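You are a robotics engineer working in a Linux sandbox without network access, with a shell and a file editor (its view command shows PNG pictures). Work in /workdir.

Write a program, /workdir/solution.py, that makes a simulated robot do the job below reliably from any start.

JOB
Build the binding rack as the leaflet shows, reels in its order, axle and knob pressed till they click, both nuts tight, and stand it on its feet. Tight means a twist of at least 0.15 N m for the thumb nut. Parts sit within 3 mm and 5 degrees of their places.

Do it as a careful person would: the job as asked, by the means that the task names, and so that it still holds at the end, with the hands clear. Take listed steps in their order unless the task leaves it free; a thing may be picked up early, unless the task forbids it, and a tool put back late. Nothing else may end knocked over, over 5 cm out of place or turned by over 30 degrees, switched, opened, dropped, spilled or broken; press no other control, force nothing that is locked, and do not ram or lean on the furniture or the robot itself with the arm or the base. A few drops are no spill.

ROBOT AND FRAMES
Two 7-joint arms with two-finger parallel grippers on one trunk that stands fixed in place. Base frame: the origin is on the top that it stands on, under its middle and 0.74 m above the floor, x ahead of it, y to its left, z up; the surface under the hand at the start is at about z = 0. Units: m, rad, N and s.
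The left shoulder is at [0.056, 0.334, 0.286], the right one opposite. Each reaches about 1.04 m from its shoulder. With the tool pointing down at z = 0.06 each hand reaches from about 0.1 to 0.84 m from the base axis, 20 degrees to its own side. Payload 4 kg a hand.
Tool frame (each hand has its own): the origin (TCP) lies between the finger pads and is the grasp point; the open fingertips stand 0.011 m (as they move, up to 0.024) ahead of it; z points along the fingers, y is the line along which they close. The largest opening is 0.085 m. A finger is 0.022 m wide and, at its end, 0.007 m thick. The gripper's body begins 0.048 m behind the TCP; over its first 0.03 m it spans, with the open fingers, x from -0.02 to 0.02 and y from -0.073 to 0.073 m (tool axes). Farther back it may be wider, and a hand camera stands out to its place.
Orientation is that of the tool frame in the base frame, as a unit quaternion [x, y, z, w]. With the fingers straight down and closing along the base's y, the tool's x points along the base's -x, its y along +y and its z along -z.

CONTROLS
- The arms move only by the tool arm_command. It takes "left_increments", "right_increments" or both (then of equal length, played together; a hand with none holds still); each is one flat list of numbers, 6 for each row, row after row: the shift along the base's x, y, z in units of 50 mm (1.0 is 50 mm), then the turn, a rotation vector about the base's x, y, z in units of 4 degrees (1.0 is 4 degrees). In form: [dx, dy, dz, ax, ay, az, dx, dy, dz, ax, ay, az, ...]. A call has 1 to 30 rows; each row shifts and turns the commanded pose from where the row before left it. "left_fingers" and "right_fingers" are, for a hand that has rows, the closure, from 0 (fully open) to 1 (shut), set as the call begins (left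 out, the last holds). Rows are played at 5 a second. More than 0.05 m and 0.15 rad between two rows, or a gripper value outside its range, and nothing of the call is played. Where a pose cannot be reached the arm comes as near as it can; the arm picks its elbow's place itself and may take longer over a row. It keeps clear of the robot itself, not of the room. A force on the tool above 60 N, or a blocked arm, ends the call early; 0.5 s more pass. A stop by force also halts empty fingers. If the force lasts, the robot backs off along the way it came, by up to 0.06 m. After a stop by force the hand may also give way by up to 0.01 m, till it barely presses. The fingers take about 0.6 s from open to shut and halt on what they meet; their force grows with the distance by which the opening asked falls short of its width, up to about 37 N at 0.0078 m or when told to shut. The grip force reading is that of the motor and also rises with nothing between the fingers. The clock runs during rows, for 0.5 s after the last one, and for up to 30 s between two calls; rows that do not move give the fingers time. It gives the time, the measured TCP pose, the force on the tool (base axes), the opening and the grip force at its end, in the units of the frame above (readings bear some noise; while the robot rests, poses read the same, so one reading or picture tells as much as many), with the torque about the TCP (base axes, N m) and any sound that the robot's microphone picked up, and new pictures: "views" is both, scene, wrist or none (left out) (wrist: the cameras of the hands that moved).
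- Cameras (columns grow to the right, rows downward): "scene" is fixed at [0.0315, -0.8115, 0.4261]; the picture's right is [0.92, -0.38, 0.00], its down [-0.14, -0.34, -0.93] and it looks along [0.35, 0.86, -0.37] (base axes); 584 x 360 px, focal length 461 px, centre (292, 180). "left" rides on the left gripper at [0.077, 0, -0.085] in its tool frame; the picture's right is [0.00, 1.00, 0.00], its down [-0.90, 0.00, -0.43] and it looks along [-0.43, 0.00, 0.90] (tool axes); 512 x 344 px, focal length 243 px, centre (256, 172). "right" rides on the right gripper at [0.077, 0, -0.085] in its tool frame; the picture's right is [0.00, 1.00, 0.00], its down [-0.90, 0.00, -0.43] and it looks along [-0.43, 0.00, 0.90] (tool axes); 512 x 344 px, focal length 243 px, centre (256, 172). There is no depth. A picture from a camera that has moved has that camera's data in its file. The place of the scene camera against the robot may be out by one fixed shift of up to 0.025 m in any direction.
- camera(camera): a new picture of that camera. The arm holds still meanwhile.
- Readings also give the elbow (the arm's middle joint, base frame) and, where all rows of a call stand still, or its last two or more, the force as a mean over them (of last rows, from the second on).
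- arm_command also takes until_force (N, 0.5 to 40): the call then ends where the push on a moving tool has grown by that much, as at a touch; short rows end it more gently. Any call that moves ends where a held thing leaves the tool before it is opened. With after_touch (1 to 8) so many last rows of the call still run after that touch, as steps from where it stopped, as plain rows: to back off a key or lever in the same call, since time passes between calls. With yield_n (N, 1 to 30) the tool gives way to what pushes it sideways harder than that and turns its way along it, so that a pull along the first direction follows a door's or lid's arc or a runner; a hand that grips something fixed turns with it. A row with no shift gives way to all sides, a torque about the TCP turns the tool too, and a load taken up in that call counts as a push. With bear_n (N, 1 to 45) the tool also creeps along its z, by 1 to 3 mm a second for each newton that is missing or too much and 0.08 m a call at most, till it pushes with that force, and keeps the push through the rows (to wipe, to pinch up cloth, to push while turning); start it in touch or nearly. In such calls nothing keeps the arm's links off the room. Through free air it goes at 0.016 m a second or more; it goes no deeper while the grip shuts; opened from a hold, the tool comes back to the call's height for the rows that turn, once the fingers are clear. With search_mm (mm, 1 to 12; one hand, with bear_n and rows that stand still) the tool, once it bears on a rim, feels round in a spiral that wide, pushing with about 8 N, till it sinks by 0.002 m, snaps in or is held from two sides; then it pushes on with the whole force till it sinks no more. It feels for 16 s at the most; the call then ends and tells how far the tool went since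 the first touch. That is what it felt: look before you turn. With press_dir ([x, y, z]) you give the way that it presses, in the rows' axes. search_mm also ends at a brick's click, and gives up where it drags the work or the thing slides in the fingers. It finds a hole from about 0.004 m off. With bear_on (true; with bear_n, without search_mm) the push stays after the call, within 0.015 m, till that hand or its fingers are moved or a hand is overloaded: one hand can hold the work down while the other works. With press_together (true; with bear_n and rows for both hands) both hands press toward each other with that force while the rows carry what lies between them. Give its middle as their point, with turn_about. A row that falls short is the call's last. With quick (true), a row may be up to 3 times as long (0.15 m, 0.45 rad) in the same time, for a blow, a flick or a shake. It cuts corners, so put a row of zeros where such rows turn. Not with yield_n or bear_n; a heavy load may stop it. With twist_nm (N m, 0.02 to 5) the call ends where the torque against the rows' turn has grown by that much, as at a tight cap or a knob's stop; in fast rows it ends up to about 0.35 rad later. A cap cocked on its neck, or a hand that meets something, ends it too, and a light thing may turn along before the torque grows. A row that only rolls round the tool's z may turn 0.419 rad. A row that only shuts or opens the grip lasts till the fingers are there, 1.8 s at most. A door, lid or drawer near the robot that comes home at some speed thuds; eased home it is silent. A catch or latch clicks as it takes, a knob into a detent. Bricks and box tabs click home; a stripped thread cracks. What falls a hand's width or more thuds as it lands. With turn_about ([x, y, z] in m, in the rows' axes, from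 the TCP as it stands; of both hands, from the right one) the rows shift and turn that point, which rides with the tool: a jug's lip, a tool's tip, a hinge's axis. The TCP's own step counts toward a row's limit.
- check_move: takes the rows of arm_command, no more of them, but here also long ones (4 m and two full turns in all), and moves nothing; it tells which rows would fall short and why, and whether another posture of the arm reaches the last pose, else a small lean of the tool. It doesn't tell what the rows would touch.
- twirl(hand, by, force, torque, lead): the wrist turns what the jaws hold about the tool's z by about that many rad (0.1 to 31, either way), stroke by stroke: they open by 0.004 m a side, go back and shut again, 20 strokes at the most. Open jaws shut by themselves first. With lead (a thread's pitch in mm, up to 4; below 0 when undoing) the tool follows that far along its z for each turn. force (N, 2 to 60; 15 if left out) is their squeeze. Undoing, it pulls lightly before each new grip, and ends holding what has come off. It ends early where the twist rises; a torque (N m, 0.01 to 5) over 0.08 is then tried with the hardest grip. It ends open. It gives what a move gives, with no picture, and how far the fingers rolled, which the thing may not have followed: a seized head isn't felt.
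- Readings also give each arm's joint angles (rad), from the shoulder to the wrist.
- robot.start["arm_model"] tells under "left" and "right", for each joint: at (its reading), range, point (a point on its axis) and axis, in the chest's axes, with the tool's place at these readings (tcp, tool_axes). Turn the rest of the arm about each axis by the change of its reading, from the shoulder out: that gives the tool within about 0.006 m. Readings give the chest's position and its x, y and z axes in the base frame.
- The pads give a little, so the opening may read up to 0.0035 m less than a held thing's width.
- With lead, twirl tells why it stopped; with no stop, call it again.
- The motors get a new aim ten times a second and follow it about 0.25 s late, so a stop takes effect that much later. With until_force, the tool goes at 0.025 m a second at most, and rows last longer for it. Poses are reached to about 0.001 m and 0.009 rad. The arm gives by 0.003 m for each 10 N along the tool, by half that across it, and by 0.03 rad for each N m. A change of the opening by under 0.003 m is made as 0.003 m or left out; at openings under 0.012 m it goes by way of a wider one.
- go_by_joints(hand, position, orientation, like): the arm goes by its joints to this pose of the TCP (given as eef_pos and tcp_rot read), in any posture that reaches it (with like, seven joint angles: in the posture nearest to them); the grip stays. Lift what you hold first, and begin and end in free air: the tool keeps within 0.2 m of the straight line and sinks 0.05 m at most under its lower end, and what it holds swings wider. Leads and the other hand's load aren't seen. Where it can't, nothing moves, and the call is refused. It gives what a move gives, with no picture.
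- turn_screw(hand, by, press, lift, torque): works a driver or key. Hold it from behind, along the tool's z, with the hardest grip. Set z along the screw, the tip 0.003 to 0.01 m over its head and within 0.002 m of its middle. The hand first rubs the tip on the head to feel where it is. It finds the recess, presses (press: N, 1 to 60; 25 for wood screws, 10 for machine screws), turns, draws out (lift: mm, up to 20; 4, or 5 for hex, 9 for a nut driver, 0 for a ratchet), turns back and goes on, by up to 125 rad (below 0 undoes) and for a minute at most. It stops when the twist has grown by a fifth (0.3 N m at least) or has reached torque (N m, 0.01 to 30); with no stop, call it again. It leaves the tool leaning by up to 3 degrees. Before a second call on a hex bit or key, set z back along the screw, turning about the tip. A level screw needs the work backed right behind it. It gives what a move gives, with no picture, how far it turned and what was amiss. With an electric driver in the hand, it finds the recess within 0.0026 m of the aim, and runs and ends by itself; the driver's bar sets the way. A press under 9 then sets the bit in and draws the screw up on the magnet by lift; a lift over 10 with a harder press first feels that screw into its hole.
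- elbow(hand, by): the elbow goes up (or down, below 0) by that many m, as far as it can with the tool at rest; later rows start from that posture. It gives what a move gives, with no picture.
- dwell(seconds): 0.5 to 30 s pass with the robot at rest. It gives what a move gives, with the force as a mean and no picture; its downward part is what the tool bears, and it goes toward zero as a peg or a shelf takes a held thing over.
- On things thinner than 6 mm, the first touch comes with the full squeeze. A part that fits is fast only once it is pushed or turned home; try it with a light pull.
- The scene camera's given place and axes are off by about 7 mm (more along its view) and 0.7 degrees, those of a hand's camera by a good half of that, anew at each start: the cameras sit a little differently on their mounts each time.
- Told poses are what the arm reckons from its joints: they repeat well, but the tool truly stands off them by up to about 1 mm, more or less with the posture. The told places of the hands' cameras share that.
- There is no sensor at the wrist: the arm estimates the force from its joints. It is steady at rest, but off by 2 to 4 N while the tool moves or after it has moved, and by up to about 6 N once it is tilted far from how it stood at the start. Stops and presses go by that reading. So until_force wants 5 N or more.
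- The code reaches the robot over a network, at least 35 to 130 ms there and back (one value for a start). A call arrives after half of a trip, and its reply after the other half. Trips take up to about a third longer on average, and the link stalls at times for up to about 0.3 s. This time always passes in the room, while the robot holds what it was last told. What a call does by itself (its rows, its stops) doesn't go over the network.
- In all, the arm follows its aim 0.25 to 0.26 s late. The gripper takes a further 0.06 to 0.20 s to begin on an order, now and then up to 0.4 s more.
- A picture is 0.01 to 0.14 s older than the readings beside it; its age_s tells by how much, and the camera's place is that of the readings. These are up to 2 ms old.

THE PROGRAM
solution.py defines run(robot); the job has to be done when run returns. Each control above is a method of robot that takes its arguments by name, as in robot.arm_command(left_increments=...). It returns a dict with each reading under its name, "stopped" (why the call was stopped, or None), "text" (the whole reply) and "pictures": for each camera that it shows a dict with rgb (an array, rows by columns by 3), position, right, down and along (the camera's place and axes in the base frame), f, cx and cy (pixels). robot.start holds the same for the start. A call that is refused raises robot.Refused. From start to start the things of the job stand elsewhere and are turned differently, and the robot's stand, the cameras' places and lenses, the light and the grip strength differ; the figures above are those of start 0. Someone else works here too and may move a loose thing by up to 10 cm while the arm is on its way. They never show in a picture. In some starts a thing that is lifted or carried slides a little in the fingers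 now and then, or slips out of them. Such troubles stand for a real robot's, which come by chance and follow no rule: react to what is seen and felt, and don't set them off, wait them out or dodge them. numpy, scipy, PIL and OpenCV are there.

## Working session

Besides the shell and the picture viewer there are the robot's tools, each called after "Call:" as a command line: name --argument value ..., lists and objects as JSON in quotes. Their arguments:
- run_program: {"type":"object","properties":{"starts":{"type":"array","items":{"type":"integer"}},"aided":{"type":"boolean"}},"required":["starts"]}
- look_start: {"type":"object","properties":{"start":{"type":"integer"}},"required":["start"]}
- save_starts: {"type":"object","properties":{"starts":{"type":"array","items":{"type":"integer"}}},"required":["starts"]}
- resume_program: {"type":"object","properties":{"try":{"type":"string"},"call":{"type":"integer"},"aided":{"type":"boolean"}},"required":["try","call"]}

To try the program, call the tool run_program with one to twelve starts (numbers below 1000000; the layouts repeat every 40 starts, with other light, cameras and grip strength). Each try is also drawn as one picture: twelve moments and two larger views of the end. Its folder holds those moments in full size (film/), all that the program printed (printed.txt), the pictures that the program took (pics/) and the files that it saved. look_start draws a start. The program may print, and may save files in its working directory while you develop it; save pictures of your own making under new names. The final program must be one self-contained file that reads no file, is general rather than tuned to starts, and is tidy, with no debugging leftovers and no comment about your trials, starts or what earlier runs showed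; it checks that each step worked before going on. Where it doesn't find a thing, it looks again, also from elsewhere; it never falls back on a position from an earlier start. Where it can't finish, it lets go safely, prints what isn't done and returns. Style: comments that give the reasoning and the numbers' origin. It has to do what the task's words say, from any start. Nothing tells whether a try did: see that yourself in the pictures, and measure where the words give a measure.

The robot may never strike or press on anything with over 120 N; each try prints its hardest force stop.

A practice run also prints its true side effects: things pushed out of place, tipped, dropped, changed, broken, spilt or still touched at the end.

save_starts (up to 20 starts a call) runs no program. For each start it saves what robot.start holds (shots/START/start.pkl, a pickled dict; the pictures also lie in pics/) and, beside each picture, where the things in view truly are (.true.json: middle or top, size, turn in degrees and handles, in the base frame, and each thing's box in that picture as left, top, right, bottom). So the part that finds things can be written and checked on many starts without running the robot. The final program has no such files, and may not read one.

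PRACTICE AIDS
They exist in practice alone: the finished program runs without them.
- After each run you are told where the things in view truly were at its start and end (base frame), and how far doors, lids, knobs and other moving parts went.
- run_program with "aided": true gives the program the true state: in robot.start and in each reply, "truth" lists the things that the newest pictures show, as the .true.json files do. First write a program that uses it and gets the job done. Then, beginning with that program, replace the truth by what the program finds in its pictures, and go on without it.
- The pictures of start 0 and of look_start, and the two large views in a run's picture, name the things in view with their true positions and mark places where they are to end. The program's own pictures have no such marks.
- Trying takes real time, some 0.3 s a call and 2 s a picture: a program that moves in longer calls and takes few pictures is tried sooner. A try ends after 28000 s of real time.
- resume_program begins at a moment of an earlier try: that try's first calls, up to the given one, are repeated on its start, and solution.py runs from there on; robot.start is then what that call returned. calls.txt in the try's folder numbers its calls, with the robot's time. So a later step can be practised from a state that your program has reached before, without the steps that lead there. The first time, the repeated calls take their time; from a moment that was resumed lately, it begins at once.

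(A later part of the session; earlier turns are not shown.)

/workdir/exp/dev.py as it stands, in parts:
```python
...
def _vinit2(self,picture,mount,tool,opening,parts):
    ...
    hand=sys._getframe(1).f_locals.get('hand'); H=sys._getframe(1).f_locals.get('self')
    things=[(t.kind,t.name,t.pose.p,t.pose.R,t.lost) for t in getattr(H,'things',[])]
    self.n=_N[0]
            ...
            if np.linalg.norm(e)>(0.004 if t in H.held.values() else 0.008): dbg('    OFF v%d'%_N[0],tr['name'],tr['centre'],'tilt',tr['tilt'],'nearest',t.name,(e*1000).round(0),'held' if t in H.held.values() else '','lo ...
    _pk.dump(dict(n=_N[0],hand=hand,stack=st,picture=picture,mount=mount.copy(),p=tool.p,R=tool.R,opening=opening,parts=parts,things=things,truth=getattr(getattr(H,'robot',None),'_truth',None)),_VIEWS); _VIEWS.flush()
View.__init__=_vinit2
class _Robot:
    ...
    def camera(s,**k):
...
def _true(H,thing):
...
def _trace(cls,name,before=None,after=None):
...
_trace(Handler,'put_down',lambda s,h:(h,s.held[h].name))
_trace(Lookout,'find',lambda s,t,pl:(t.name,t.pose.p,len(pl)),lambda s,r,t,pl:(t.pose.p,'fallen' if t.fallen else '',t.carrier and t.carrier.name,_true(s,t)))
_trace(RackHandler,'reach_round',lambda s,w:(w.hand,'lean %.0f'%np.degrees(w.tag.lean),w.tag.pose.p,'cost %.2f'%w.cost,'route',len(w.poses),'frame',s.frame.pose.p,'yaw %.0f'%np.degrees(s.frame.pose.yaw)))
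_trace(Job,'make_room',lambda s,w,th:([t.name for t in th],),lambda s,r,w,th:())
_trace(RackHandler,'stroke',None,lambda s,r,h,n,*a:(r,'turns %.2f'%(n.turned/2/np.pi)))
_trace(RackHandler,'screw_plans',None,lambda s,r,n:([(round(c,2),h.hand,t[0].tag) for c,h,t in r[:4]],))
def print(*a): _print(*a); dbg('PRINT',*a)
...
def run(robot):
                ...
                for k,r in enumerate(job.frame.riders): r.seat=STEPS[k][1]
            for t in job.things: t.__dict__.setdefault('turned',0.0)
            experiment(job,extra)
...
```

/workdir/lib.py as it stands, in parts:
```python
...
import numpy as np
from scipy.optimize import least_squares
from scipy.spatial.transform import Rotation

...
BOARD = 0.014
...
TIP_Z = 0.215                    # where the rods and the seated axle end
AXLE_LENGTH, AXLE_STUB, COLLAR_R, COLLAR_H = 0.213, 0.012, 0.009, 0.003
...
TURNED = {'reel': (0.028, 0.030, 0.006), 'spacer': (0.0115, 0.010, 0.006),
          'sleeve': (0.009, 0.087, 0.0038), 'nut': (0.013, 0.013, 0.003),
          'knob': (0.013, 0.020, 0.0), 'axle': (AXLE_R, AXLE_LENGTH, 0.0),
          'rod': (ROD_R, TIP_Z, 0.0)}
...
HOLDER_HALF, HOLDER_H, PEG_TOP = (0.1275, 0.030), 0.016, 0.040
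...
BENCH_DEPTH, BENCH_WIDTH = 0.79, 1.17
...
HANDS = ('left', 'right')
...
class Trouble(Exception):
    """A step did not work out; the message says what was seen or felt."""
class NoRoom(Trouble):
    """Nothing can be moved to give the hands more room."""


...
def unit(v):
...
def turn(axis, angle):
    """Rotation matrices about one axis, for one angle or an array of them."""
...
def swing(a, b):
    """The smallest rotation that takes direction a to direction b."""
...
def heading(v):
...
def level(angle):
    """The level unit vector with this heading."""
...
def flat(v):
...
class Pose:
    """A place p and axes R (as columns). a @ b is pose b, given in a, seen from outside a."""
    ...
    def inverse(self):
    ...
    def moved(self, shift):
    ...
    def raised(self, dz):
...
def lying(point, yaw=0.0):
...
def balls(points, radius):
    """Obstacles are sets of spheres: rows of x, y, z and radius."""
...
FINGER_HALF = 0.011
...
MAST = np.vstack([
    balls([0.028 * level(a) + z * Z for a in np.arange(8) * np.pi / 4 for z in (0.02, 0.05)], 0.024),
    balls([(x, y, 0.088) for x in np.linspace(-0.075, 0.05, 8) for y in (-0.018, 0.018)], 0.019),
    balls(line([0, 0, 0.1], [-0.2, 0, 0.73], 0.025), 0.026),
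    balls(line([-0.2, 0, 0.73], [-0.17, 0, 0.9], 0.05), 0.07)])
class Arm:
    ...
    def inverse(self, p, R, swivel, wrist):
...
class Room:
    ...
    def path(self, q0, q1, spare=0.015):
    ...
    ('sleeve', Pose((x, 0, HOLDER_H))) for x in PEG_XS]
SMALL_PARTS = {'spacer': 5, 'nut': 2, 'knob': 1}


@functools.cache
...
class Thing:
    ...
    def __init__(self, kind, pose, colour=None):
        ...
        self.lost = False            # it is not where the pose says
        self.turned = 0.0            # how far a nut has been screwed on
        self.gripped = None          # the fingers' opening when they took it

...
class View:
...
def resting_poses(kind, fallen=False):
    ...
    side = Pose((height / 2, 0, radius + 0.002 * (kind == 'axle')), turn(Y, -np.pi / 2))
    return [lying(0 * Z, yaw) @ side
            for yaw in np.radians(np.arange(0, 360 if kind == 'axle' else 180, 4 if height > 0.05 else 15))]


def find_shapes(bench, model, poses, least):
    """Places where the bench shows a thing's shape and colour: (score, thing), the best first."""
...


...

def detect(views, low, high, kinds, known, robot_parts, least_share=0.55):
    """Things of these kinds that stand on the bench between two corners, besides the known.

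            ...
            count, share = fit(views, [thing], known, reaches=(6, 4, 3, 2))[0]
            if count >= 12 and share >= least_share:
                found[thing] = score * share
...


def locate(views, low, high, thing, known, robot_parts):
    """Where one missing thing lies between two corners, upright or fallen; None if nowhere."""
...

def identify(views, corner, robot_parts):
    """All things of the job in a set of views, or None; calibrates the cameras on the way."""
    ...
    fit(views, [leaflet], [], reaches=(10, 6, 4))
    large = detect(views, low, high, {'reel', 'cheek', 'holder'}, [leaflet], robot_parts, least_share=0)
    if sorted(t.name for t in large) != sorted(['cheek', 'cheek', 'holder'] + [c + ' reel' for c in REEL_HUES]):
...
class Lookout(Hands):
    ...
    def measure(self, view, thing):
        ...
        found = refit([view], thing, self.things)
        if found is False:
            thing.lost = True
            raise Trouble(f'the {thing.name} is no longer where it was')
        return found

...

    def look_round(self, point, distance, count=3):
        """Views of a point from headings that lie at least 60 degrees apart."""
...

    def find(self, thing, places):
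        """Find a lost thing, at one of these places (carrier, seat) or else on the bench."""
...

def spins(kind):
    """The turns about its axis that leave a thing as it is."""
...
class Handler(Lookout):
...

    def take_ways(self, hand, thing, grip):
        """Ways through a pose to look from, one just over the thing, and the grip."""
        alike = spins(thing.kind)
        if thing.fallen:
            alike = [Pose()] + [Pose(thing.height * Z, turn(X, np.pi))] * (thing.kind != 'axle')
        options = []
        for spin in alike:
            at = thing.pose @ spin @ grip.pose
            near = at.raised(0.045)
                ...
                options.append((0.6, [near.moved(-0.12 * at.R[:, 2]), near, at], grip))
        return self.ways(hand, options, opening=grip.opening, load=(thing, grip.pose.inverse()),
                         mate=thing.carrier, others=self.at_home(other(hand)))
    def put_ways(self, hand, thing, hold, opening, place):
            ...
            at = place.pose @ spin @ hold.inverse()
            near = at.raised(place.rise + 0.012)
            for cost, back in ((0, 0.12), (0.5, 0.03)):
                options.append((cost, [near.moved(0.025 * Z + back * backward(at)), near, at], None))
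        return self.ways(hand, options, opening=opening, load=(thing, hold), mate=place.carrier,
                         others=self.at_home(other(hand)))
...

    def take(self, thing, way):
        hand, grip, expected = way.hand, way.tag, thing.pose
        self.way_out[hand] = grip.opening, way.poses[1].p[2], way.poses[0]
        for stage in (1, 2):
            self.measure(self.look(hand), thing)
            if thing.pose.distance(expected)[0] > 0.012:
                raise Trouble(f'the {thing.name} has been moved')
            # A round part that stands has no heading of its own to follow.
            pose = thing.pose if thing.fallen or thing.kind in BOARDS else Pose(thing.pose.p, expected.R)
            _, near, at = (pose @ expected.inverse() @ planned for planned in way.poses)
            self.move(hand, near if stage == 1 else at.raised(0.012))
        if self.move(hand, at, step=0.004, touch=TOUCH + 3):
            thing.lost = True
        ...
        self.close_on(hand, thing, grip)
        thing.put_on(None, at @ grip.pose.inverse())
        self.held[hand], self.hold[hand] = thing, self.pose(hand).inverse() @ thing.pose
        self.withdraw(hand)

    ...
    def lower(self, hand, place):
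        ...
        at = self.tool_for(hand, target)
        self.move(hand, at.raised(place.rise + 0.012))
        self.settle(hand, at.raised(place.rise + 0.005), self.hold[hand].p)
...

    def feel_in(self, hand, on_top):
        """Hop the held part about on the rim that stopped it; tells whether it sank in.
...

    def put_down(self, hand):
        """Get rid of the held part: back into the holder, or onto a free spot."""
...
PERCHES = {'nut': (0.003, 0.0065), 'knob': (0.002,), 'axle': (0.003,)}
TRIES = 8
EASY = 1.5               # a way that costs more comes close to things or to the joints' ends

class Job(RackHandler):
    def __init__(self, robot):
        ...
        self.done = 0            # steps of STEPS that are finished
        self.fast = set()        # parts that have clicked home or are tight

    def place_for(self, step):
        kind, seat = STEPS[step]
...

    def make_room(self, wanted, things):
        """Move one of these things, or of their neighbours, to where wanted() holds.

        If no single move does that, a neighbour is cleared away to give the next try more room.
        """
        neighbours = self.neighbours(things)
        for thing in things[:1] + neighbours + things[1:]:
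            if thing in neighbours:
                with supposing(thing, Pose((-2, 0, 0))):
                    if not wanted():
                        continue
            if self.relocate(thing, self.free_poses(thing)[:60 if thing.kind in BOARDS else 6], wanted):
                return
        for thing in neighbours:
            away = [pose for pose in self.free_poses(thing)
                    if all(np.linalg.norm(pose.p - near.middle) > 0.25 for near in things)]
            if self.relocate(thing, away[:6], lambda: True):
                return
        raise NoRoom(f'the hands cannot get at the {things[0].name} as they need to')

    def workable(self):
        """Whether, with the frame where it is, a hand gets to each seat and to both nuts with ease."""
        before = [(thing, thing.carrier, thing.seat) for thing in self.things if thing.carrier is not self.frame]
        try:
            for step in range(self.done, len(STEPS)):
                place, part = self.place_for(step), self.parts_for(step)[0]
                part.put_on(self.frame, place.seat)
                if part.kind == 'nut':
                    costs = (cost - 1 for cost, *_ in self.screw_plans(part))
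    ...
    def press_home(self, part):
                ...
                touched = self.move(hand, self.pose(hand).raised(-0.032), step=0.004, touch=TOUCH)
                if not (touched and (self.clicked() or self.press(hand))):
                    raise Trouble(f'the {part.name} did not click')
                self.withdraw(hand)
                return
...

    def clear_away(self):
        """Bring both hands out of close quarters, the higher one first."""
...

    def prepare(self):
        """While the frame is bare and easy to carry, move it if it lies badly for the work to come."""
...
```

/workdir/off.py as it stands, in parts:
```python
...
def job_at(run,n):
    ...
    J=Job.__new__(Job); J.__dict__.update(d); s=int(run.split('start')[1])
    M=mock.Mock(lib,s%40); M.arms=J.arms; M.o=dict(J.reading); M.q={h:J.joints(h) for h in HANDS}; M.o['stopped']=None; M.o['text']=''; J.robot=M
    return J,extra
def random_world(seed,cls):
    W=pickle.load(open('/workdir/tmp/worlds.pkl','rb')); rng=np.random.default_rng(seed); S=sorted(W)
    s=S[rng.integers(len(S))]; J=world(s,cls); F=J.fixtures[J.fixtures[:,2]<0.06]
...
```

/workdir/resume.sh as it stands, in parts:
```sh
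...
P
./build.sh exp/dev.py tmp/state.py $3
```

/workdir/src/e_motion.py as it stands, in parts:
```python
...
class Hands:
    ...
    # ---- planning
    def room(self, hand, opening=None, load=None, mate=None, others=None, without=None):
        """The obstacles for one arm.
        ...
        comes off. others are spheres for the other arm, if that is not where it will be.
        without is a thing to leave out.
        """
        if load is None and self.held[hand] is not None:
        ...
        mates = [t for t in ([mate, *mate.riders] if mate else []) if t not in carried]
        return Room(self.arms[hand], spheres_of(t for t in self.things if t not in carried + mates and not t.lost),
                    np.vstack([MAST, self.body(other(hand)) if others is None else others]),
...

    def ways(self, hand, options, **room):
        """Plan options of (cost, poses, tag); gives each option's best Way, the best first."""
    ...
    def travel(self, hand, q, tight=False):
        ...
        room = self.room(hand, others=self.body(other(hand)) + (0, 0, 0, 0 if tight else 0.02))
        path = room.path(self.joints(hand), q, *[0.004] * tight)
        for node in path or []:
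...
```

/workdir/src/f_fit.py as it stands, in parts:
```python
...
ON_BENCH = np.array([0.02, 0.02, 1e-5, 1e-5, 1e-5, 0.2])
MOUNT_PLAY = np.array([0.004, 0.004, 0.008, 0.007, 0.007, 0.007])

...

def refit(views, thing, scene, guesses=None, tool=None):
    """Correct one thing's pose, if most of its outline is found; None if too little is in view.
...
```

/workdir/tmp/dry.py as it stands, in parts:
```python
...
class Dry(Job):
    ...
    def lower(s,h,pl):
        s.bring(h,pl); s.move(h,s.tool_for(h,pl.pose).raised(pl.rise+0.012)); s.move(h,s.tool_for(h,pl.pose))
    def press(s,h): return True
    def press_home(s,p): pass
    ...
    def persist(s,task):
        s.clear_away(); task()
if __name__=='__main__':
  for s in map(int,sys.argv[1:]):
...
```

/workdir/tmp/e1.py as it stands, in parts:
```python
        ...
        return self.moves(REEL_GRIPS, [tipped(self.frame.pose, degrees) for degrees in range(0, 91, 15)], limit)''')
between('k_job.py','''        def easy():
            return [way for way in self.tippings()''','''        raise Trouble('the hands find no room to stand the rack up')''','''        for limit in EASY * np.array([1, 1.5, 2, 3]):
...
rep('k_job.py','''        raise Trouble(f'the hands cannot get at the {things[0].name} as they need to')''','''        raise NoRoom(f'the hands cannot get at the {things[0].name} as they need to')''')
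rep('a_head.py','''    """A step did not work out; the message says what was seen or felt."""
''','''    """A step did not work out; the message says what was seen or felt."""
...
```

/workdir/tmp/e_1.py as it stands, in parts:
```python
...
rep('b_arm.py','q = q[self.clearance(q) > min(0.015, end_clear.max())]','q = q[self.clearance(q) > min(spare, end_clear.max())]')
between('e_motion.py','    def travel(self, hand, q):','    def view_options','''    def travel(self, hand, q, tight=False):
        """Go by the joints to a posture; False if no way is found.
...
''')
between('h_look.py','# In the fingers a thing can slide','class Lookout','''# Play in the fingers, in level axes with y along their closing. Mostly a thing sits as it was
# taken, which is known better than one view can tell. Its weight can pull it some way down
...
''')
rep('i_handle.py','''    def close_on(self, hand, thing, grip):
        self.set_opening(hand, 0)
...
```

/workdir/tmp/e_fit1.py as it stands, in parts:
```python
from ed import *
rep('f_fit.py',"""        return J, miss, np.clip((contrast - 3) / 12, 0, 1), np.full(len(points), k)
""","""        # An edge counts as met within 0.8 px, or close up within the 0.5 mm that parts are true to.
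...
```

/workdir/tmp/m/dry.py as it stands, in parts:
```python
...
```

View /workdir/tmp/a.png

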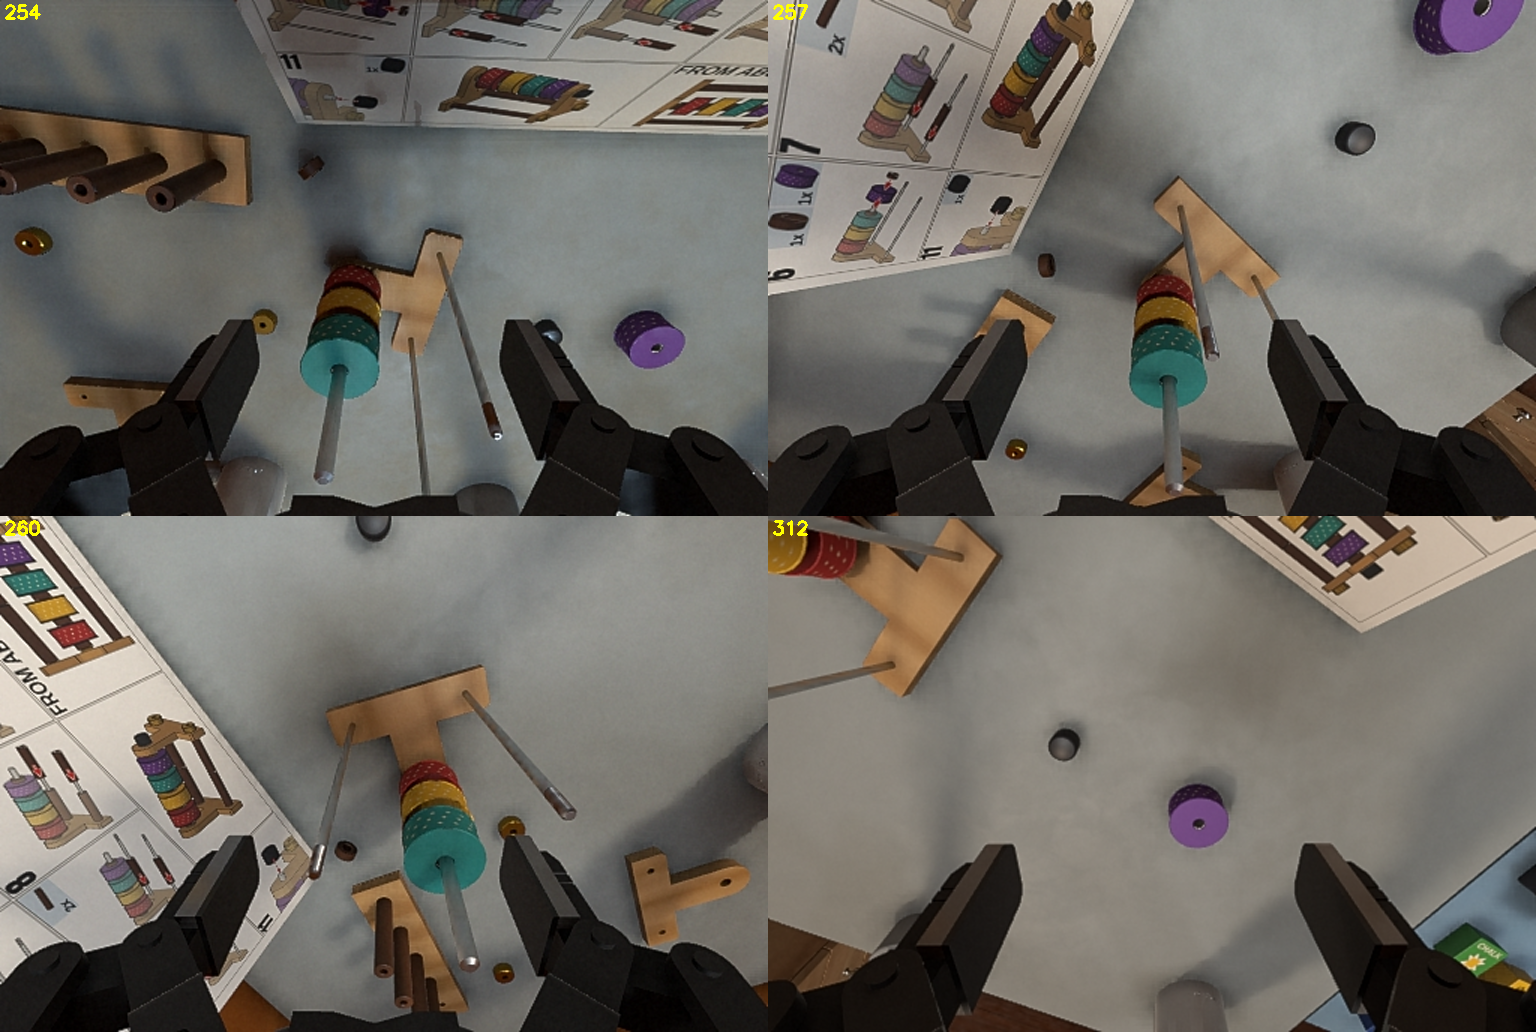

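```bash
cd /workdir/tmp && cat > e_2.py <<'EOF'
from ed import *
rep('e_motion.py',"path = room.path(self.joints(hand), q, *[0.004] * tight)","path = room.path(self.joints(hand), q, 0.004 if tight else 0.015)")
rep('a_head.py',"from scipy.optimize import least_squares\n","from scipy.spatial import cKDTree\n")
rep('a_head.py','''    """Nothing can be moved to give the hands more room."""
''','''    """Nothing can be moved to give the hands more room at these things."""

    def __init__(self, things):
        super().__init__(f'the hands cannot get at the {things[0].name} as they need to')
        self.things = things
''')
rep('c_things.py','''        self.turned = 0.0 ''','''        self.askew = False           # it leans on something, or lies on top of it
        self.mishaps = 0             # how often it was held so badly that it had to be put down
        self.turned = 0.0 ''')
# ---- room
rep('e_motion.py','''others=None, without=None):''','''others=None, without=None, snug=False):''')
rep('e_motion.py','''        without is a thing to leave out.
''','''        without is a thing to leave out. With snug, the fingers keep no margin from things.
''')
between('e_motion.py',"        return Room(self.arms[hand], spheres_of(t for","    def ways(",'''        things = spheres_of(t for t in self.things if t not in carried + mates and not t.lost)
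        return Room(self.arms[hand], things - (0, 0, 0, 0.004 * snug),
                    np.vstack([MAST, self.body(other(hand)) if others is None else others]),
                    self.corner, self.floor, self.opening(hand) if opening is None else opening,
                    load[0].boxes(load[1]) if load else [], np.vstack([spheres_of(mates)] + [things] * snug))

''')
# ---- fit
rep('f_fit.py','''MOUNT_PLAY =''','''ASKEW = np.array([0.005, 0.005, 0.002, 0.15, 0.15, 0.15])
ANYHOW = np.array([0.01, 0.01, 0.01, 0.4, 0.4, 0.4])
MOUNT_PLAY =''')
between('f_fit.py','def refit(',None,'''def least_share(thing):
    """How much of a thing's outline has to be found. On a crowded frame, parts shade each other's edges."""
    return 0.45 if len(thing.riders) > 5 else 0.55


def refit(views, thing, scene, guesses=None, tool=None):
    """Correct one thing's pose, if most of its outline is found; None if too little is in view.

    guesses are (pose to set out from, play, by how much it has to beat those before it).
    A wide search can latch onto a neighbour's edge and a narrow one fall short, so each
    guess gets several.
    """
    before = best = thing.pose
    best_share, most = 0, 0
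    for (pose, play, lead), reaches in itertools.product(
            guesses or [(before, ASKEW if thing.askew else ON_BENCH, 0.07)],
            ((3, 2, 2), (6, 4, 3, 2), (10, 6, 4, 3, 2))):
        thing.pose = pose
        count, share = fit(views, [thing], scene, play, tool, reaches)[0]
        most = max(most, count)
        if count >= 8 and share > max(least_share(thing), best_share + lead):
            best, best_share = thing.pose, share
    thing.pose = best
    return best is not before if most >= 8 else None


''')
# ---- find
rep('g_find.py',"""    return [lying(0 * Z, yaw) @ side
            for yaw in np.radians(np.arange(0, 360 if kind == 'axle' else 180, 4 if height > 0.05 else 15))]
""","""    return [lying(0 * Z, yaw) @ side
            for yaw in np.radians(np.arange(0, 360 if kind in ONE_WAY else 180, 4 if height > 0.05 else 15))]
""")
rep('c_things.py',"SMALL_PARTS = {'spacer': 5, 'nut': 2, 'knob': 1}\n","SMALL_PARTS = {'spacer': 5, 'nut': 2, 'knob': 1}\nONE_WAY = ('axle', 'knob')       # the other turned parts go on with either end first\n")
rep('g_find.py',"least_share=0.55):","least=0.55):")
rep('g_find.py',"share >= least_share:","share >= least:")
rep('g_find.py',"robot_parts, least_share=0)","robot_parts, least=0)")
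between('g_find.py','def locate(','def identify(','''class Search:
    """Looks for one missing thing between two corners, besides the known ones.

    It may have been moved, or have fallen and ended in any attitude, on or against anything.
    """

    # Hue, saturation and brightness of the materials, from and to, where the bench has 100.
    LOOKS = {'spacer': ((-10, 0.18, 0), (25, 1, 92)), 'sleeve': ((-10, 0.18, 0), (25, 1, 92)),
             'nut': ((25, 0.58, 30), (55, 1, np.inf)), 'knob': ((-60, 0, 0), (360, 0.25, 60))}

    def __init__(self, views, low, high, thing, known, robot_parts):
        self.views, self.low, self.high, self.thing, self.known = views, low, high, thing, known
        self.cloud = np.vstack([spheres_of(known), robot_parts])
        self.masks = [self.mask(view) for view in views if thing.kind in (*self.LOOKS, 'reel')]

    def mask(self, view):
        """Where a picture has the thing's colour, with bores and glints filled in."""
        colours = np.dstack(list(hsv(balanced(view))))
        if self.thing.kind == 'reel':
            mask = has_colour(colours[..., 0], colours[..., 1], self.thing.colour)
        else:
            low, high = self.LOOKS[self.thing.kind]
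            mask = ((colours >= low) & (colours <= high)).all(2)
        return np.pad(cv2.morphologyEx(mask.astype(np.float32), cv2.MORPH_CLOSE, np.ones((7, 7)))[1:-1, 1:-1], 1)

    def votes(self, points):
        """For each point, how many views see it, and how many of those show the thing's colour there."""
        seen = np.array([view.sees(points, self.cloud) for view in self.views])
        shows = np.array([view.sample(points[None], mask)[0] > 0.5 for view, mask in zip(self.views, self.masks)])
        return seen.sum(0), (seen & shows).sum(0)

    def best(self, guesses, play):
        """Fit the thing from each of these poses; gives the best score (0 to 1) and its pose."""
        thing, best = self.thing, (0, None)
        for pose, reaches in itertools.product(guesses, ((4, 3, 2), (10, 6, 4, 3, 2))):
            with supposing(thing, pose):
                count, score = fit(self.views, [thing], self.known + thing.riders, play, reaches=reaches)[0]
                spheres = thing.balls()
                if count < 20 or room_taken(thing, [self.cloud], -0.008) or (spheres[:, 2] - spheres[:, 3]).min() < -0.006:
                    continue
                if self.masks:
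                    seen, coloured = self.votes(spheres[:, :3])
                    score *= 0.5 + min(coloured.sum() / max(seen.sum(), 1), 0.5)
                if score > best[0]:
                    best = score, thing.pose
        return best

    def on_bench(self):
        """Poses, upright or fallen, in which the bench shows about the thing's shape."""
        thing, poses = self.thing, []
        tall = [t for t in self.known if t.height > 0.05 or t.kind in ('frame', 'leaflet')]
        bench = Map(self.views, self.low, self.high, min(TURNED.get(thing.kind, [BOARD])[0], 0.015), tall)
        for fallen in {'axle': [True]}.get(thing.kind, [False] + [True] * (thing.kind in TURNED)):
            poses += [found.pose for _, found in find_shapes(bench, thing, resting_poses(thing.kind, fallen), 0.25)
                      if not room_taken(found, [self.cloud], -0.010)][:5]
        # A fallen knob's shape does not tell its ends apart; its outline does.
        return poses + [flipped(pose, thing) for pose in poses if thing.kind == 'knob' and pose.R[2, 2] < 0.5]

    def coloured_points(self):
        """Points 4 mm apart, on the bench or on something, that have the thing's colour from all sides."""
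        tree, found = cKDTree(self.cloud[:, :3]), [np.zeros((0, 3))]
        size = min(max(2 * TURNED[self.thing.kind][0], self.thing.height), 0.06)
        for z in np.arange(0.002, TIP_Z + 0.02, 0.004):
            grid = plane_grid(*(np.arange(*ends, 0.004) for ends in zip(self.low, self.high)), z)
            points = grid[sum(view.sample(grid, mask) for view, mask in zip(self.views, self.masks)) > 1.5]
            distance, nearest = tree.query(points)
            gap = distance - self.cloud[nearest, 3]
            points = points[(gap > 0) & (np.minimum(gap, z) < size)][:20000]
            if len(points):
                seen, coloured = self.votes(points)
                found.append(points[(coloured >= 2) & (coloured > 0.7 * seen)])
        return np.vstack(found)

    def anywhere(self):
        """Poses in which the thing covers most of the coloured points, at up to four places.

        The points show the direction of a sleeve; a short part is tried in all attitudes.
        """
        (radius, height, _), points, rng = TURNED[self.thing.kind], self.coloured_points(), np.random.default_rng(0)
        points, poses = points[::1 + len(points) // 3000], []
        attitudes = [Z] + [unit(level(a) + up * Z) for up, step, end in ((1, 60, 360), (0, 45, 180))
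                           for a in np.radians(np.arange(0, end, step))]
        attitudes += [-axis for axis in attitudes if self.thing.kind in ONE_WAY]
        for _ in range(4):
            if len(points) < 8:
                break
            a, b = rng.choice(points, (2, 20000))
            pairs = np.flatnonzero(np.linalg.norm(a - b, axis=1) < max(height, radius))[:1000]
            offsets, axes = points - (a + b)[pairs, None] / 2, unit((a - b)[pairs] + 1e-6 * Z)
            along = np.einsum('npi,ni->np', offsets, axes)
            across = np.sqrt(np.maximum((offsets ** 2).sum(2) - along ** 2, 0))
            beyond = np.maximum(np.abs(along) - max(height / 2, radius), across - radius)
            k = (beyond < 0).sum(1).argmax()
            middle = points[beyond[k] < 0.002].mean(0)
            poses += [Pose(middle - height / 2 * axis, swing(Z, axis + 1e-6 * X))
                      for axis in ([axes[k]] if height > 0.05 else attitudes)]
            points = points[beyond[k] > 0.008]
        return poses

    def levelled(self, pose):
        """The pose nearest to this one in which a turned part rests on the bench alone."""
        kind, axis = self.thing.kind, pose.R[:, 2]
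        rest = max(resting_poses(kind) + resting_poses(kind, True),
                   key=lambda rest: rest.R[:, 2] @ axis if kind in ONE_WAY else abs(rest.R[:, 2] @ axis))
        return rest.moved(flat(pose.at(self.thing.height / 2 * Z)))

    def result(self):
        """The thing's pose and whether it lies askew, or None."""
        guesses, least = self.on_bench(), least_share(self.thing) + 0.05
        score, pose = self.best(guesses, ON_BENCH)
        if score < 0.85 and self.thing.kind not in ('frame', 'holder'):
            free_score, free = self.best(guesses + (self.anywhere() if self.masks else []), ANYHOW)
            if free and self.thing.kind in TURNED:
                score, pose = max((score, pose), self.best([self.levelled(free)], ON_BENCH), key=lambda entry: entry[0])
            # With all that freedom, an outline has to fit clearly better to count.
            if free_score > max(score + 0.1, least):
                return free, True
        return (pose, False) if score > least else None


''')
rep('g_find.py','''def find_shapes(''','''def flipped(pose, thing):
    """A turned part's pose with its ends swapped; what is its own x stays."""
    return pose @ Pose(thing.height * Z, turn(X, np.pi))


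def find_shapes(''')
# ---- look
rep('h_look.py','''        if found is False:
            thing.lost = True
''','''        if found is False:
            # It may have gone with what it sits on.
            thing.lost = (thing.carrier or thing).lost = True
''')
between('h_look.py','    def find(self, thing, places):',None,'''    def spot(self, thing, places, views, low, high):
        """Seek a thing in some views: at these places (carrier, seat), else anywhere. Tells if it was found."""
        known = [t for t in self.things if not t.lost and t.carrier is not thing]
        before, shares = (thing.carrier, thing.seat), []
        for carrier, seat in places:
            thing.put_on(carrier, seat)
            refit(views, carrier or thing, known + thing.riders)
            shares.append((support(views, thing, known + thing.riders), carrier, thing.seat))
        share, carrier, seat = max(shares, key=lambda entry: entry[0], default=(0, None, None))
        thing.put_on(*before)
        found = seat, False
        if share < least_share(thing) + 0.05:
            carrier, found = None, views and Search(views, low, high, thing, known, self.fixtures).result()
        if found:
            thing.put_on(carrier, found[0])
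            thing.askew = found[1]
        return bool(found)

    def find(self, thing, places=()):
        """Find a lost thing. What only a wide search shows is looked at again from close by."""
        # While something tall is astray, the hands stay above it.
        self.floor = 0.23 if thing.kind in ('frame', 'holder', 'axle') else 0.0
        thing.lost, thing.askew, found = True, False, False
        for wide, search in enumerate(self.searches(thing.middle)):
            if self.spot(thing, places, *search):
                found = True
                if not wide or self.spot(thing, places, *next(self.searches(thing.middle))):
                    break
        if not found:
            raise Trouble(f'the {thing.name} is nowhere to be seen')
        thing.lost, self.floor = False, 0.0


''')
# ---- handle
rep('i_handle.py','''def spins(kind):''','''def rescue_grips(thing):
    """(cost, grip) for a part however it lies: the fingers close level, with little to spare."""
    if thing.kind == 'cheek':
        return [(abs(grip.lean), grip) for grip in grips(thing, (0, 25, -25, 45, -45))]
    (radius, height, _), axis = TURNED[thing.kind], thing.pose.R[:, 2]
    tilt, along, long = np.hypot(*axis[:2]), np.degrees(heading(axis)), height > 0.05
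    # Within 20 degrees of upright it is taken from any side; as near to its edge, also by its faces.
    sides = [(side, 2 * radius) for side in (range(0, 360, 30) if tilt < 0.34 else (along, along + 180))]
    sides += [(along + side, height) for side in (90, -90) if tilt > 0.94 and not long]
    depth = radius if long and tilt > 0.5 else radius * tilt + height / 2 * abs(axis[2])
    found = []
    for (side, width), lean, shift in itertools.product(sides, (0, 30, -30, 50, -50), (0, 1, -1)):
        point = thing.middle + shift * (0.3 * height * axis if long else 0.005 * level(np.radians(side)))
        grip = Grip(thing.kind, lean, point - depth * Z, side, width, max(0.002, depth - FINGER_HALF))
        grip.pose, grip.opening = thing.pose.inverse() @ grip.pose, width + 0.008
        found.append((0.5 * abs(grip.lean) + 0.3 * abs(shift), grip))
    return found


def approaches(at):
    """(cost, poses) that lead to a grip, through a pose to look from and one just over it.

    Under something, or close by it, a leaning hand can also come in at a slant.
    """
    near, nearer = at.raised(0.045), at.raised(0.012)
    return [(0, [near.moved(0.085 * Z + 0.05 * backward(at)), near, at]),
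            (0.6, [nearer.moved(-0.12 * at.R[:, 2]), nearer, at])][:1 + (at.R[2, 2] > -0.9)]


def spins(kind):''')
between('i_handle.py','    def take_ways(','        return self.ways(hand, options, opening=grip.opening, load','''    def take_ways(self, hand, thing, grip):
        """Ways to a grip on a part, from any side that is as good as another."""
        alike = [thing.pose @ spin for spin in spins(thing.kind)]
        if thing.fallen:
            alike = [thing.pose] + [flipped(thing.pose, thing)] * (thing.kind not in ONE_WAY)
        options = [(cost, poses, grip) for pose in alike
                   for cost, poses in approaches(pose @ grip.pose)[:1 if thing.carrier else 2]]
''')
rep('i_handle.py','''            near = at.raised(place.rise + 0.012)
            for cost, back in ((0, 0.12), (0.5, 0.03)):
                options.append((cost, [near.moved(0.025 * Z + back * backward(at)), near, at], None))
''','''            near = at.raised(place.rise + 0.018)
            # Fingers that do not close level would let a part roll off the lower one.
            options += [(cost + 5 * abs(at.R[2, 1]), [near.moved(0.02 * Z + back * backward(at)), near, at], None)
                        for cost, back in ((0, 0.12), (0.5, 0.03)) if at.R[2, 2] < -0.3]
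''')
between('i_handle.py','    def take(self, thing, way):','            self.move(hand, near if stage','''    def take(self, thing, way):
        hand, grip, expected, middle = way.hand, way.tag, thing.pose, thing.middle
        self.way_out[hand] = grip.opening, way.poses[1].p[2], way.poses[0]
        for stage in (1, 2):
            self.measure(self.look(hand), thing)
            if np.linalg.norm(thing.middle - middle) > 0.012:
                raise Trouble(f'the {thing.name} has been moved')
            # A round part has a heading worth following only where it lies level.
            headed = thing.kind in BOARDS or thing.fallen and not thing.askew
            pose = thing.pose if headed else expected.moved(thing.middle - middle)
            _, near, at = (pose @ expected.inverse() @ planned for planned in way.poses)
''')
rep('i_handle.py','''        thing.put_on(None, at @ grip.pose.inverse())
''','''        thing.put_on(None, at @ grip.pose.inverse())
        thing.askew = False
''')
between('i_handle.py',"        self.move(hand, at.raised(place.rise + 0.012))","    def feel_in",'''        self.move(hand, at.raised(place.rise + 0.018))
        if not self.move(hand, at.raised(place.rise + 0.005), step=0.005, touch=TOUCH):
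            self.settle(hand, at.raised(place.rise + 0.005), self.hold[hand].p)
        for _ in range(6):
            down = thing.pose.p[2] - target.p[2] + place.slack + 0.002
            if not self.move(hand, self.pose(hand).raised(-down), step=0.005, touch=TOUCH):
                break
            short = thing.pose.p[2] - target.p[2]
            if short < place.slack:
                return
            if not place.rise or short > place.rise + 0.01 or not self.feel_in(hand, short > place.rise - 0.006):
                break
        thing.mishaps += 1
        raise Trouble(f'the {thing.name} does not come to rest in its place')

''')
between('i_handle.py','    def put_down(self, hand):',None,'''    def spare_place(self, hand, thing, hold, opening):
        """A place to be rid of a part that is held like this, or None.

        Sleeves and the axle go back into the holder, unless their hold is in doubt. On the
        bench a part is to stand, or else to lie; a few mm are left for fingertips under it.
        """
        holder, kind = self.all('holder')[0], thing.kind
        seats = [Place(holder, seat, AXLE_STUB if kind == 'axle' else PEG_TOP - HOLDER_H, 0.006)
                 for fits, seat in HOLDER_SEATS if fits == kind
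                 and all(rider.seat.distance(seat)[0] > 0.01 for rider in holder.riders)]
        attitudes = [Pose()] * (kind != 'axle') + [flipped(Pose(), thing)] * (kind in TURNED and kind not in ONE_WAY)
        spots = self.free_poses(thing)[:8]
        places = [Place(None, spot.raised(0.004) @ attitude, slack=0.03) for spot in spots for attitude in attitudes]
        if kind in TURNED:
            places += [Place(None, lying(spot.p + 0.004 * Z, yaw) @ resting_poses(kind, True)[0], slack=0.03)
                       for spot in spots for yaw in np.radians(np.arange(0, 360, 60))]
        return next((place for place in (seats + places if thing.mishaps < 2 else places + seats)
                     if self.put_ways(hand, thing, hold, opening, place)), None)

    def put_down(self, hand):
        """Get rid of the held part, and see how it comes to lie."""
        thing = self.held[hand]
        place = self.spare_place(hand, thing, self.hold[hand], thing.gripped + SPARE_OPENING)
        if not place:
            raise Trouble(f'there is no place to put the {thing.name} down')
        self.lower(hand, place)
        self.let_go(hand, place)
        if not place.carrier:
            self.find(thing)

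    def rescue(self, thing):
        """Take a part out of an awkward spot by any grip at all, and put it in the open; False if none serves."""
        ways, choice = [], rescue_grips(thing)
        # After a mishap, chance makes for another grip.
        dice = np.random.default_rng(thing.mishaps).uniform(0, 0.2 * min(thing.mishaps, 4), len(choice))
        for hand, opening in itertools.product(HANDS, {grip.opening for _, grip in choice}):
            options = [(cost + luck + more, poses, grip) for (cost, grip), luck in zip(choice, dice)
                       for more, poses in approaches(thing.pose @ grip.pose) if grip.opening == opening]
            ways += self.ways(hand, options, opening=opening, mate=thing, snug=True, others=self.at_home(other(hand)))
        for way in sorted(ways, key=lambda way: way.cost)[:12]:
            if self.leads_to(way) and self.spare_place(way.hand, thing, way.tag.pose.inverse(), way.tag.width + SPARE_OPENING):
                thing.mishaps += 2
                if self.fetch([(thing, way)]):
                    self.put_down(way.hand)
                    return True
        return False


''')
# ---- job
rep('k_job.py','''        self.fast = set()        # parts that have clicked home or are tight
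''','''        self.fast = set()        # parts that have clicked home or are tight
        self.cleared = set()     # things that were moved out of the way for the task at hand
''')
between('k_job.py','    def make_room(','    def workable(','''    def make_room(self, wanted, things):
        """Move one of these things, or of their neighbours, to where wanted() holds.

        Grips with room to spare come first. If no single move does it, a neighbour is
        cleared away to give the next try more room.
        """
        def helps(thing, pose):
            with supposing(thing, pose):
                return wanted()

        def spots(thing):
            return self.free_poses(thing)[:60 if thing.kind in BOARDS else 6]

        neighbours = self.neighbours(things)
        culprits = things[:1] + [thing for thing in neighbours if helps(thing, Pose((-2, 0, 0)))]
        if (any(self.relocate(thing, spots(thing), wanted) for thing in culprits)
                or any(thing is not self.frame and any(helps(thing, pose) for pose in spots(thing)[:2])
                       and self.rescue(thing) for thing in culprits)
                or any(self.relocate(thing, spots(thing), wanted) for thing in things[1:])):
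            return
        for thing in neighbours:
            away = [pose for pose in self.free_poses(thing)
                    if all(np.linalg.norm(pose.p - near.middle) > 0.25 for near in things)]
            if thing not in self.cleared and self.relocate(thing, away[:6], lambda: True):
                return self.cleared.add(thing)
        raise NoRoom(things)

''')
rep('k_job.py','''                if not (touched and (self.clicked() or self.press(hand))):
''','''                if not (touched and (self.clicked() or self.press(hand))):
                    part.lost = True
''')
between('k_job.py','    def clear_away(','    def prepare(','''    def sort_out(self):
        """Make a fresh start: hands out of close quarters and empty, all things found and in the open."""
        for hand in sorted(HANDS, key=lambda hand: -self.pose(hand).p[2]):
            self.withdraw(hand)
        # Where only the frame has strayed, the next part can stay in the hand.
        kept = self.parts_for(self.done) if self.frame.lost and self.done < len(STEPS) else []
        self.find_lost()
        for hand in HANDS:
            if self.held[hand] and self.held[hand] not in kept:
                self.put_down(hand)
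        for thing in self.things:
            if thing.askew and not any(self.held.values()):
                self.rescue(thing)

    def persist(self, task):
        """Do a task; after each mishap sort things out and go at it again."""
        self.cleared.clear()
        tries = 0
        while tries < TRIES:
            try:
                self.sort_out()
                return task()
            except (Trouble, self.robot.Refused) as mishap:
                print('Mishap:', mishap)
                tries += 1
                if isinstance(mishap, NoRoom):
                    # Only if things lie otherwise than thought can planning again help.
                    tries += 3
                    for thing in mishap.things:
                        thing.lost = True
        raise Trouble('that did not get better with more tries')

''')
rep('k_job.py','TRIES = 8\n','TRIES = 10\n')
EOF
python e_2.py && cd .. && ./build.sh && grep -n "least_squares" lib.py; ./py -c "import lib"; which pyflakes flake8 pylint; python -m pyflakes lib.py 2>&1 | head
```

```text
python3.13: No module named pyflakeswhich: no pyflakes in (/usr/local/sbin:/usr/local/bin:/usr/sbin:/usr/bin:/sbin:/bin)
which: no flake8 in (/usr/local/sbin:/usr/local/bin:/usr/sbin:/usr/bin:/sbin:/bin)
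which: no pylint in (/usr/local/sbin:/usr/local/bin:/usr/sbin:/usr/bin:/sbin:/bin)
```

```bash
cd /workdir && python - <<'EOF'
s=open('exp/dev.py').read()
s=s.replace("""_trace(Lookout,'find',lambda s,t,pl:(t.name,t.pose.p,len(pl)),lambda s,r,t,pl:(t.pose.p,'fallen' if t.fallen else '',t.carrier and t.carrier.name,_true(s,t)))""",
"""_trace(Lookout,'find',lambda s,t,pl=():(t.name,t.pose.p,len(pl)),lambda s,r,t,pl=():(t.middle,'tilt %.0f'%np.degrees(np.arccos(np.clip(t.pose.R[2,2],-1,1))),'ASKEW' if t.askew else '',t.carrier and t.carrier.name,_true(s,t)))
_trace(Search,'best',None,lambda s,r,g,pl:(len(g),'bench' if pl is ON_BENCH else 'any','%.2f'%r[0],r[1] and r[1].at(s.thing.height/2*Z)))
_trace(Handler,'rescue',lambda s,t:(t.name,t.middle,t.mishaps),lambda s,r,t:(r,))
_trace(Handler,'spare_place',None,lambda s,r,*a:(r and (r.carrier and r.carrier.name,r.seat.p,r.seat.R[:,2].round(1)),))""")
s=s.replace("""_trace(RackHandler,'stroke',None,lambda s,r,h,n,*a:(r,'turns %.2f'%(n.turned/2/np.pi)))""","""_trace(RackHandler,'wrench',None,lambda s,r,h,n,*a:(r,'turns %.2f'%(n.turned/2/np.pi)))""")
s=s.replace("things=[(t.kind,t.name,t.pose.p,t.pose.R,t.lost)","things=[(t.kind,t.name,t.pose.p,t.pose.R,t.lost)")
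s=s.replace("for t in job.things: t.__dict__.setdefault('turned',0.0)","for t in job.things: t.__dict__.setdefault('turned',0.0); t.__dict__.setdefault('askew',False); t.__dict__.setdefault('mishaps',0)\n            job.__dict__.setdefault('cleared',set())")
s=s.replace("_pk.dump(dict(n=_N[0],hand=hand,","_pk.dump(dict(n=_N[0],hand=hand,corner=getattr(H,'corner',None),carriers=[t.carrier and H.things.index(t.carrier) for t in getattr(H,'things',[])],")
open('exp/dev.py','w').write(s)
s=open('off.py').read()
s=s.replace("J.robot=M\n","J.robot=M\n    for t in J.things: t.__dict__.setdefault('askew',False); t.__dict__.setdefault('mishaps',0)\n    J.__dict__.setdefault('cleared',set())\n")
open('off.py','w').write(s)
s=open('tmp/dry.py').read()
s=s.replace("s.clear_away(); task()","s.cleared.clear(); s.sort_out(); task()")
s=s.replace("    def press(s,h)","    def find(s,t,pl=()): t.pose=t.pose.raised(-0.004); t.lost=t.askew=False; s.log.append('found%s'%('-fallen'*int(t.fallen)))\n    def rescue(s,t): s.log.append('RESCUE('); r=super().rescue(t); s.log.append('%s)'%r); return r\n    def press(s,h)")
s=s.replace("place.rise+0.012","place.rise+0.018").replace("pl.rise+0.012","pl.rise+0.018")
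open('tmp/dry.py','w').write(s)
EOF
cat > tmp/sr.py <<'EOF'
"""Replay every search of some runs offline."""
from off import *
import sys
NAME={v:k for k,v in KIND.items()}
def searches(d):
    V,_=views_of(d,True); groups=[]; prev=None
    for v in V:
        if 'searches' in v.rec['stack']:
            lost=tuple(i for i,t in enumerate(v.rec['things']) if t[4])
            if prev is None or len(groups[-1])==3 and 'look_round' in v.rec['stack']: groups.append([])
            groups[-1].append(v); prev=v
        else: prev=None
    return groups
def setup(g):
    r=g[-1].rec
    T=[Thing(k,Pose(p,R),n.split()[0] if k=='reel' else None) for k,n,p,R,l in r['things']]
    for t,x in zip(T,r['things']): t.lost=x[4]
    for t,c in zip(T,r.get('carriers',[])):
        if c is not None and not t.lost: t.put_on(T[c],T[c].pose.inverse()@t.pose)
    lost=[t for t in T if t.lost]
    if not lost: return None
    t=lost[0]; known=[x for x in T if not x.lost and x.carrier is not t]
    corner=r.get('corner'); corner=np.array([0.75,0.6]) if corner is None else corner
    low,high=corner-(BENCH_DEPTH,BENCH_WIDTH),corner-0.005
    pt=t.middle[:2].clip(low+0.05,high-0.05)
    dist=np.linalg.norm(g[0].camera.p-np.append(pt,0.02)); reach=0.17 if dist<0.45 else 0.4
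    return t,known,(pt-reach).clip(min=low),(pt+reach).clip(max=high)
def truth_of(g,t,known):
    c=[x for v in g for x in (v.rec['truth'] or []) if x['name']==NAME.get(t.kind)]
    same=[k for k in known if k.kind==t.kind]
    c=[x for x in c if all(np.linalg.norm(k.middle-x['centre'])>0.006 for k in same)]
    return c[0] if c else None
FIX=np.vstack([MAST]+[Arm(load(0),h).column for h in HANDS])
if __name__=='__main__':
  for d in sys.argv[1:]:
    for g in searches(d):
        s=setup(g)
        if not s or s[0].kind=='frame': continue
        t,known,low,high=s; tr=truth_of(g,t,known); c=time.process_time()
        S=Search(g,low,high,t,known,FIX); r=S.result()
        def show(p): 
            if p is None: return 'None'
            with supposing(t,p): return '%s tilt %.0f'%(((t.middle-tr['centre'])*1000).round(0) if tr else t.middle,np.degrees(np.arccos(np.clip(p.R[2,2],-1,1))))
        out='%s v%d %s true %s tilt %s -> %s %s'%(d.split('/')[-1],g[0].rec['n'],t.name,tr and tr['centre'],tr and tr['tilt'],show(r and r[0]),'ASKEW' if r and r[1] else '')
        out+=' cpu %.1f'%(time.process_time()-c)
        if os.environ.get('ANY') and S.masks:
            c=time.process_time(); a=S.best(S.anywhere(),ANYHOW); b=S.best(S.on_bench(),ON_BENCH); out+=' | bench %.2f any %.2f %s cpu %.1f'%(b[0],a[0],show(a[1]),time.process_time()-c)
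        print(out,flush=True)
EOF
ANY=1 ./py tmp/sr.py runs/025_start{1,10,11,12,3,4,8} runs/026_* 2>&1 | cut -c1-230
```

```text
025_start1 v267 purple reel true [0.126, -0.099, 0.015] tilt 0 -> [0. 0. 0.] tilt 0  cpu 0.2 | bench 0.97 any 0.99 [0. 0. 1.] tilt 0 cpu 0.6
025_start10 v101 spacer true [0.175, -0.21, 0.005] tilt 0 -> [ 1.  1. -0.] tilt 0  cpu 0.4 | bench 1.00 any 1.00 [ 1.  1. -0.] tilt 11 cpu 1.4
025_start11 v78 spacer true [0.359, -0.15, 0.005] tilt 0 -> [-0. -1. -0.] tilt 0  cpu 0.4 | bench 1.00 any 1.00 [-0. -1.  0.] tilt 33 cpu 1.4
025_start12 v77 spacer true [0.156, 0.072, 0.005] tilt 0 -> [-0.  1.  0.] tilt 0  cpu 0.4 | bench 1.00 any 1.00 [-0.  1.  0.] tilt 4 cpu 0.9
025_start3 v69 spacer true [0.501, 0.193, 0.005] tilt 0 -> [1. 1. 0.] tilt 0  cpu 0.4 | bench 1.00 any 0.58 [-71. 140. 110.] tilt 96 cpu 1.5
025_start3 v128 red reel true [0.141, -0.055, 0.015] tilt 0 -> [ 0. -0.  0.] tilt 0  cpu 0.2 | bench 1.00 any 1.00 [ 0. -0.  1.] tilt 1 cpu 0.6
025_start3 v301 spacer true [0.158, -0.254, 0.011] tilt 90 -> [-0.  0.  1.] tilt 90  cpu 0.3 | bench 1.00 any 1.00 [-0.  0.  1.] tilt 88 cpu 1.5
025_start3 v543 cheek true [0.236, 0.342, 0.007] tilt 0 -> [ 0.  0. -0.] tilt 0  cpu 0.7
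025_start4 v254 spacer true [0.498, 0.211, 0.011] tilt 90 -> [1. 0. 0.] tilt 90  cpu 0.4 | bench 0.93 any 0.96 [1. 0. 1.] tilt 90 cpu 1.5
025_start4 v312 purple reel true [0.319, -0.173, 0.015] tilt 0 -> [ 0. -1.  0.] tilt 0  cpu 0.2 | bench 0.98 any 0.99 [ 0. -1.  1.] tilt 1 cpu 0.7
025_start8 v210 teal reel true [0.166, -0.249, 0.015] tilt 0 -> [ 1. -0.  0.] tilt 0  cpu 0.2 | bench 0.99 any 1.00 [1. 0. 1.] tilt 1 cpu 0.6
026_start0 v259 nut true None tilt None -> None  cpu 1.8 | bench 0.17 any 0.59 [0.3564 0.0057 0.2127] tilt 107 cpu 1.5
026_start0 v363 nut true None tilt None -> [ 0.5202 -0.198   0.0096] tilt 55 ASKEW cpu 1.7 | bench 0.25 any 0.87 [ 0.5202 -0.198   0.0096] tilt 55 cpu 1.4
026_start2 v469 nut true None tilt None -> [0.3225 0.03   0.2101] tilt 5 ASKEW cpu 1.8 | bench 0.14 any 0.68 [0.3225 0.03   0.2101] tilt 5 cpu 1.5
026_start6 v507 nut true None tilt None -> [0.3001 0.3167 0.2099] tilt 2 ASKEW cpu 1.8 | bench 0.40 any 0.80 [0.3001 0.3167 0.2099] tilt 2 cpu 1.5
026_start7 v59 sleeve true [0.217, 0.105, 0.058] tilt 0 -> None  cpu 0.8 | bench 0.24 any 0.00 None cpu 0.7
026_start8 v89 sleeve true [0.332, 0.145, 0.058] tilt 0 -> None  cpu 0.9 | bench 0.08 any 0.00 None cpu 0.8
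026_start8 v220 nut true [0.249, 0.511, 0.007] tilt 0 -> [ 1. -0. -0.] tilt 0  cpu 1.0 | bench 0.80 any 0.87 [ 0. -1.  3.] tilt 24 cpu 0.8
026_start8 v245 nut true None tilt None -> [0.2352 0.4951 0.0065] tilt 0  cpu 0.3 | bench 0.91 any 0.85 [0.2356 0.4948 0.0076] tilt 16 cpu 0.6
```

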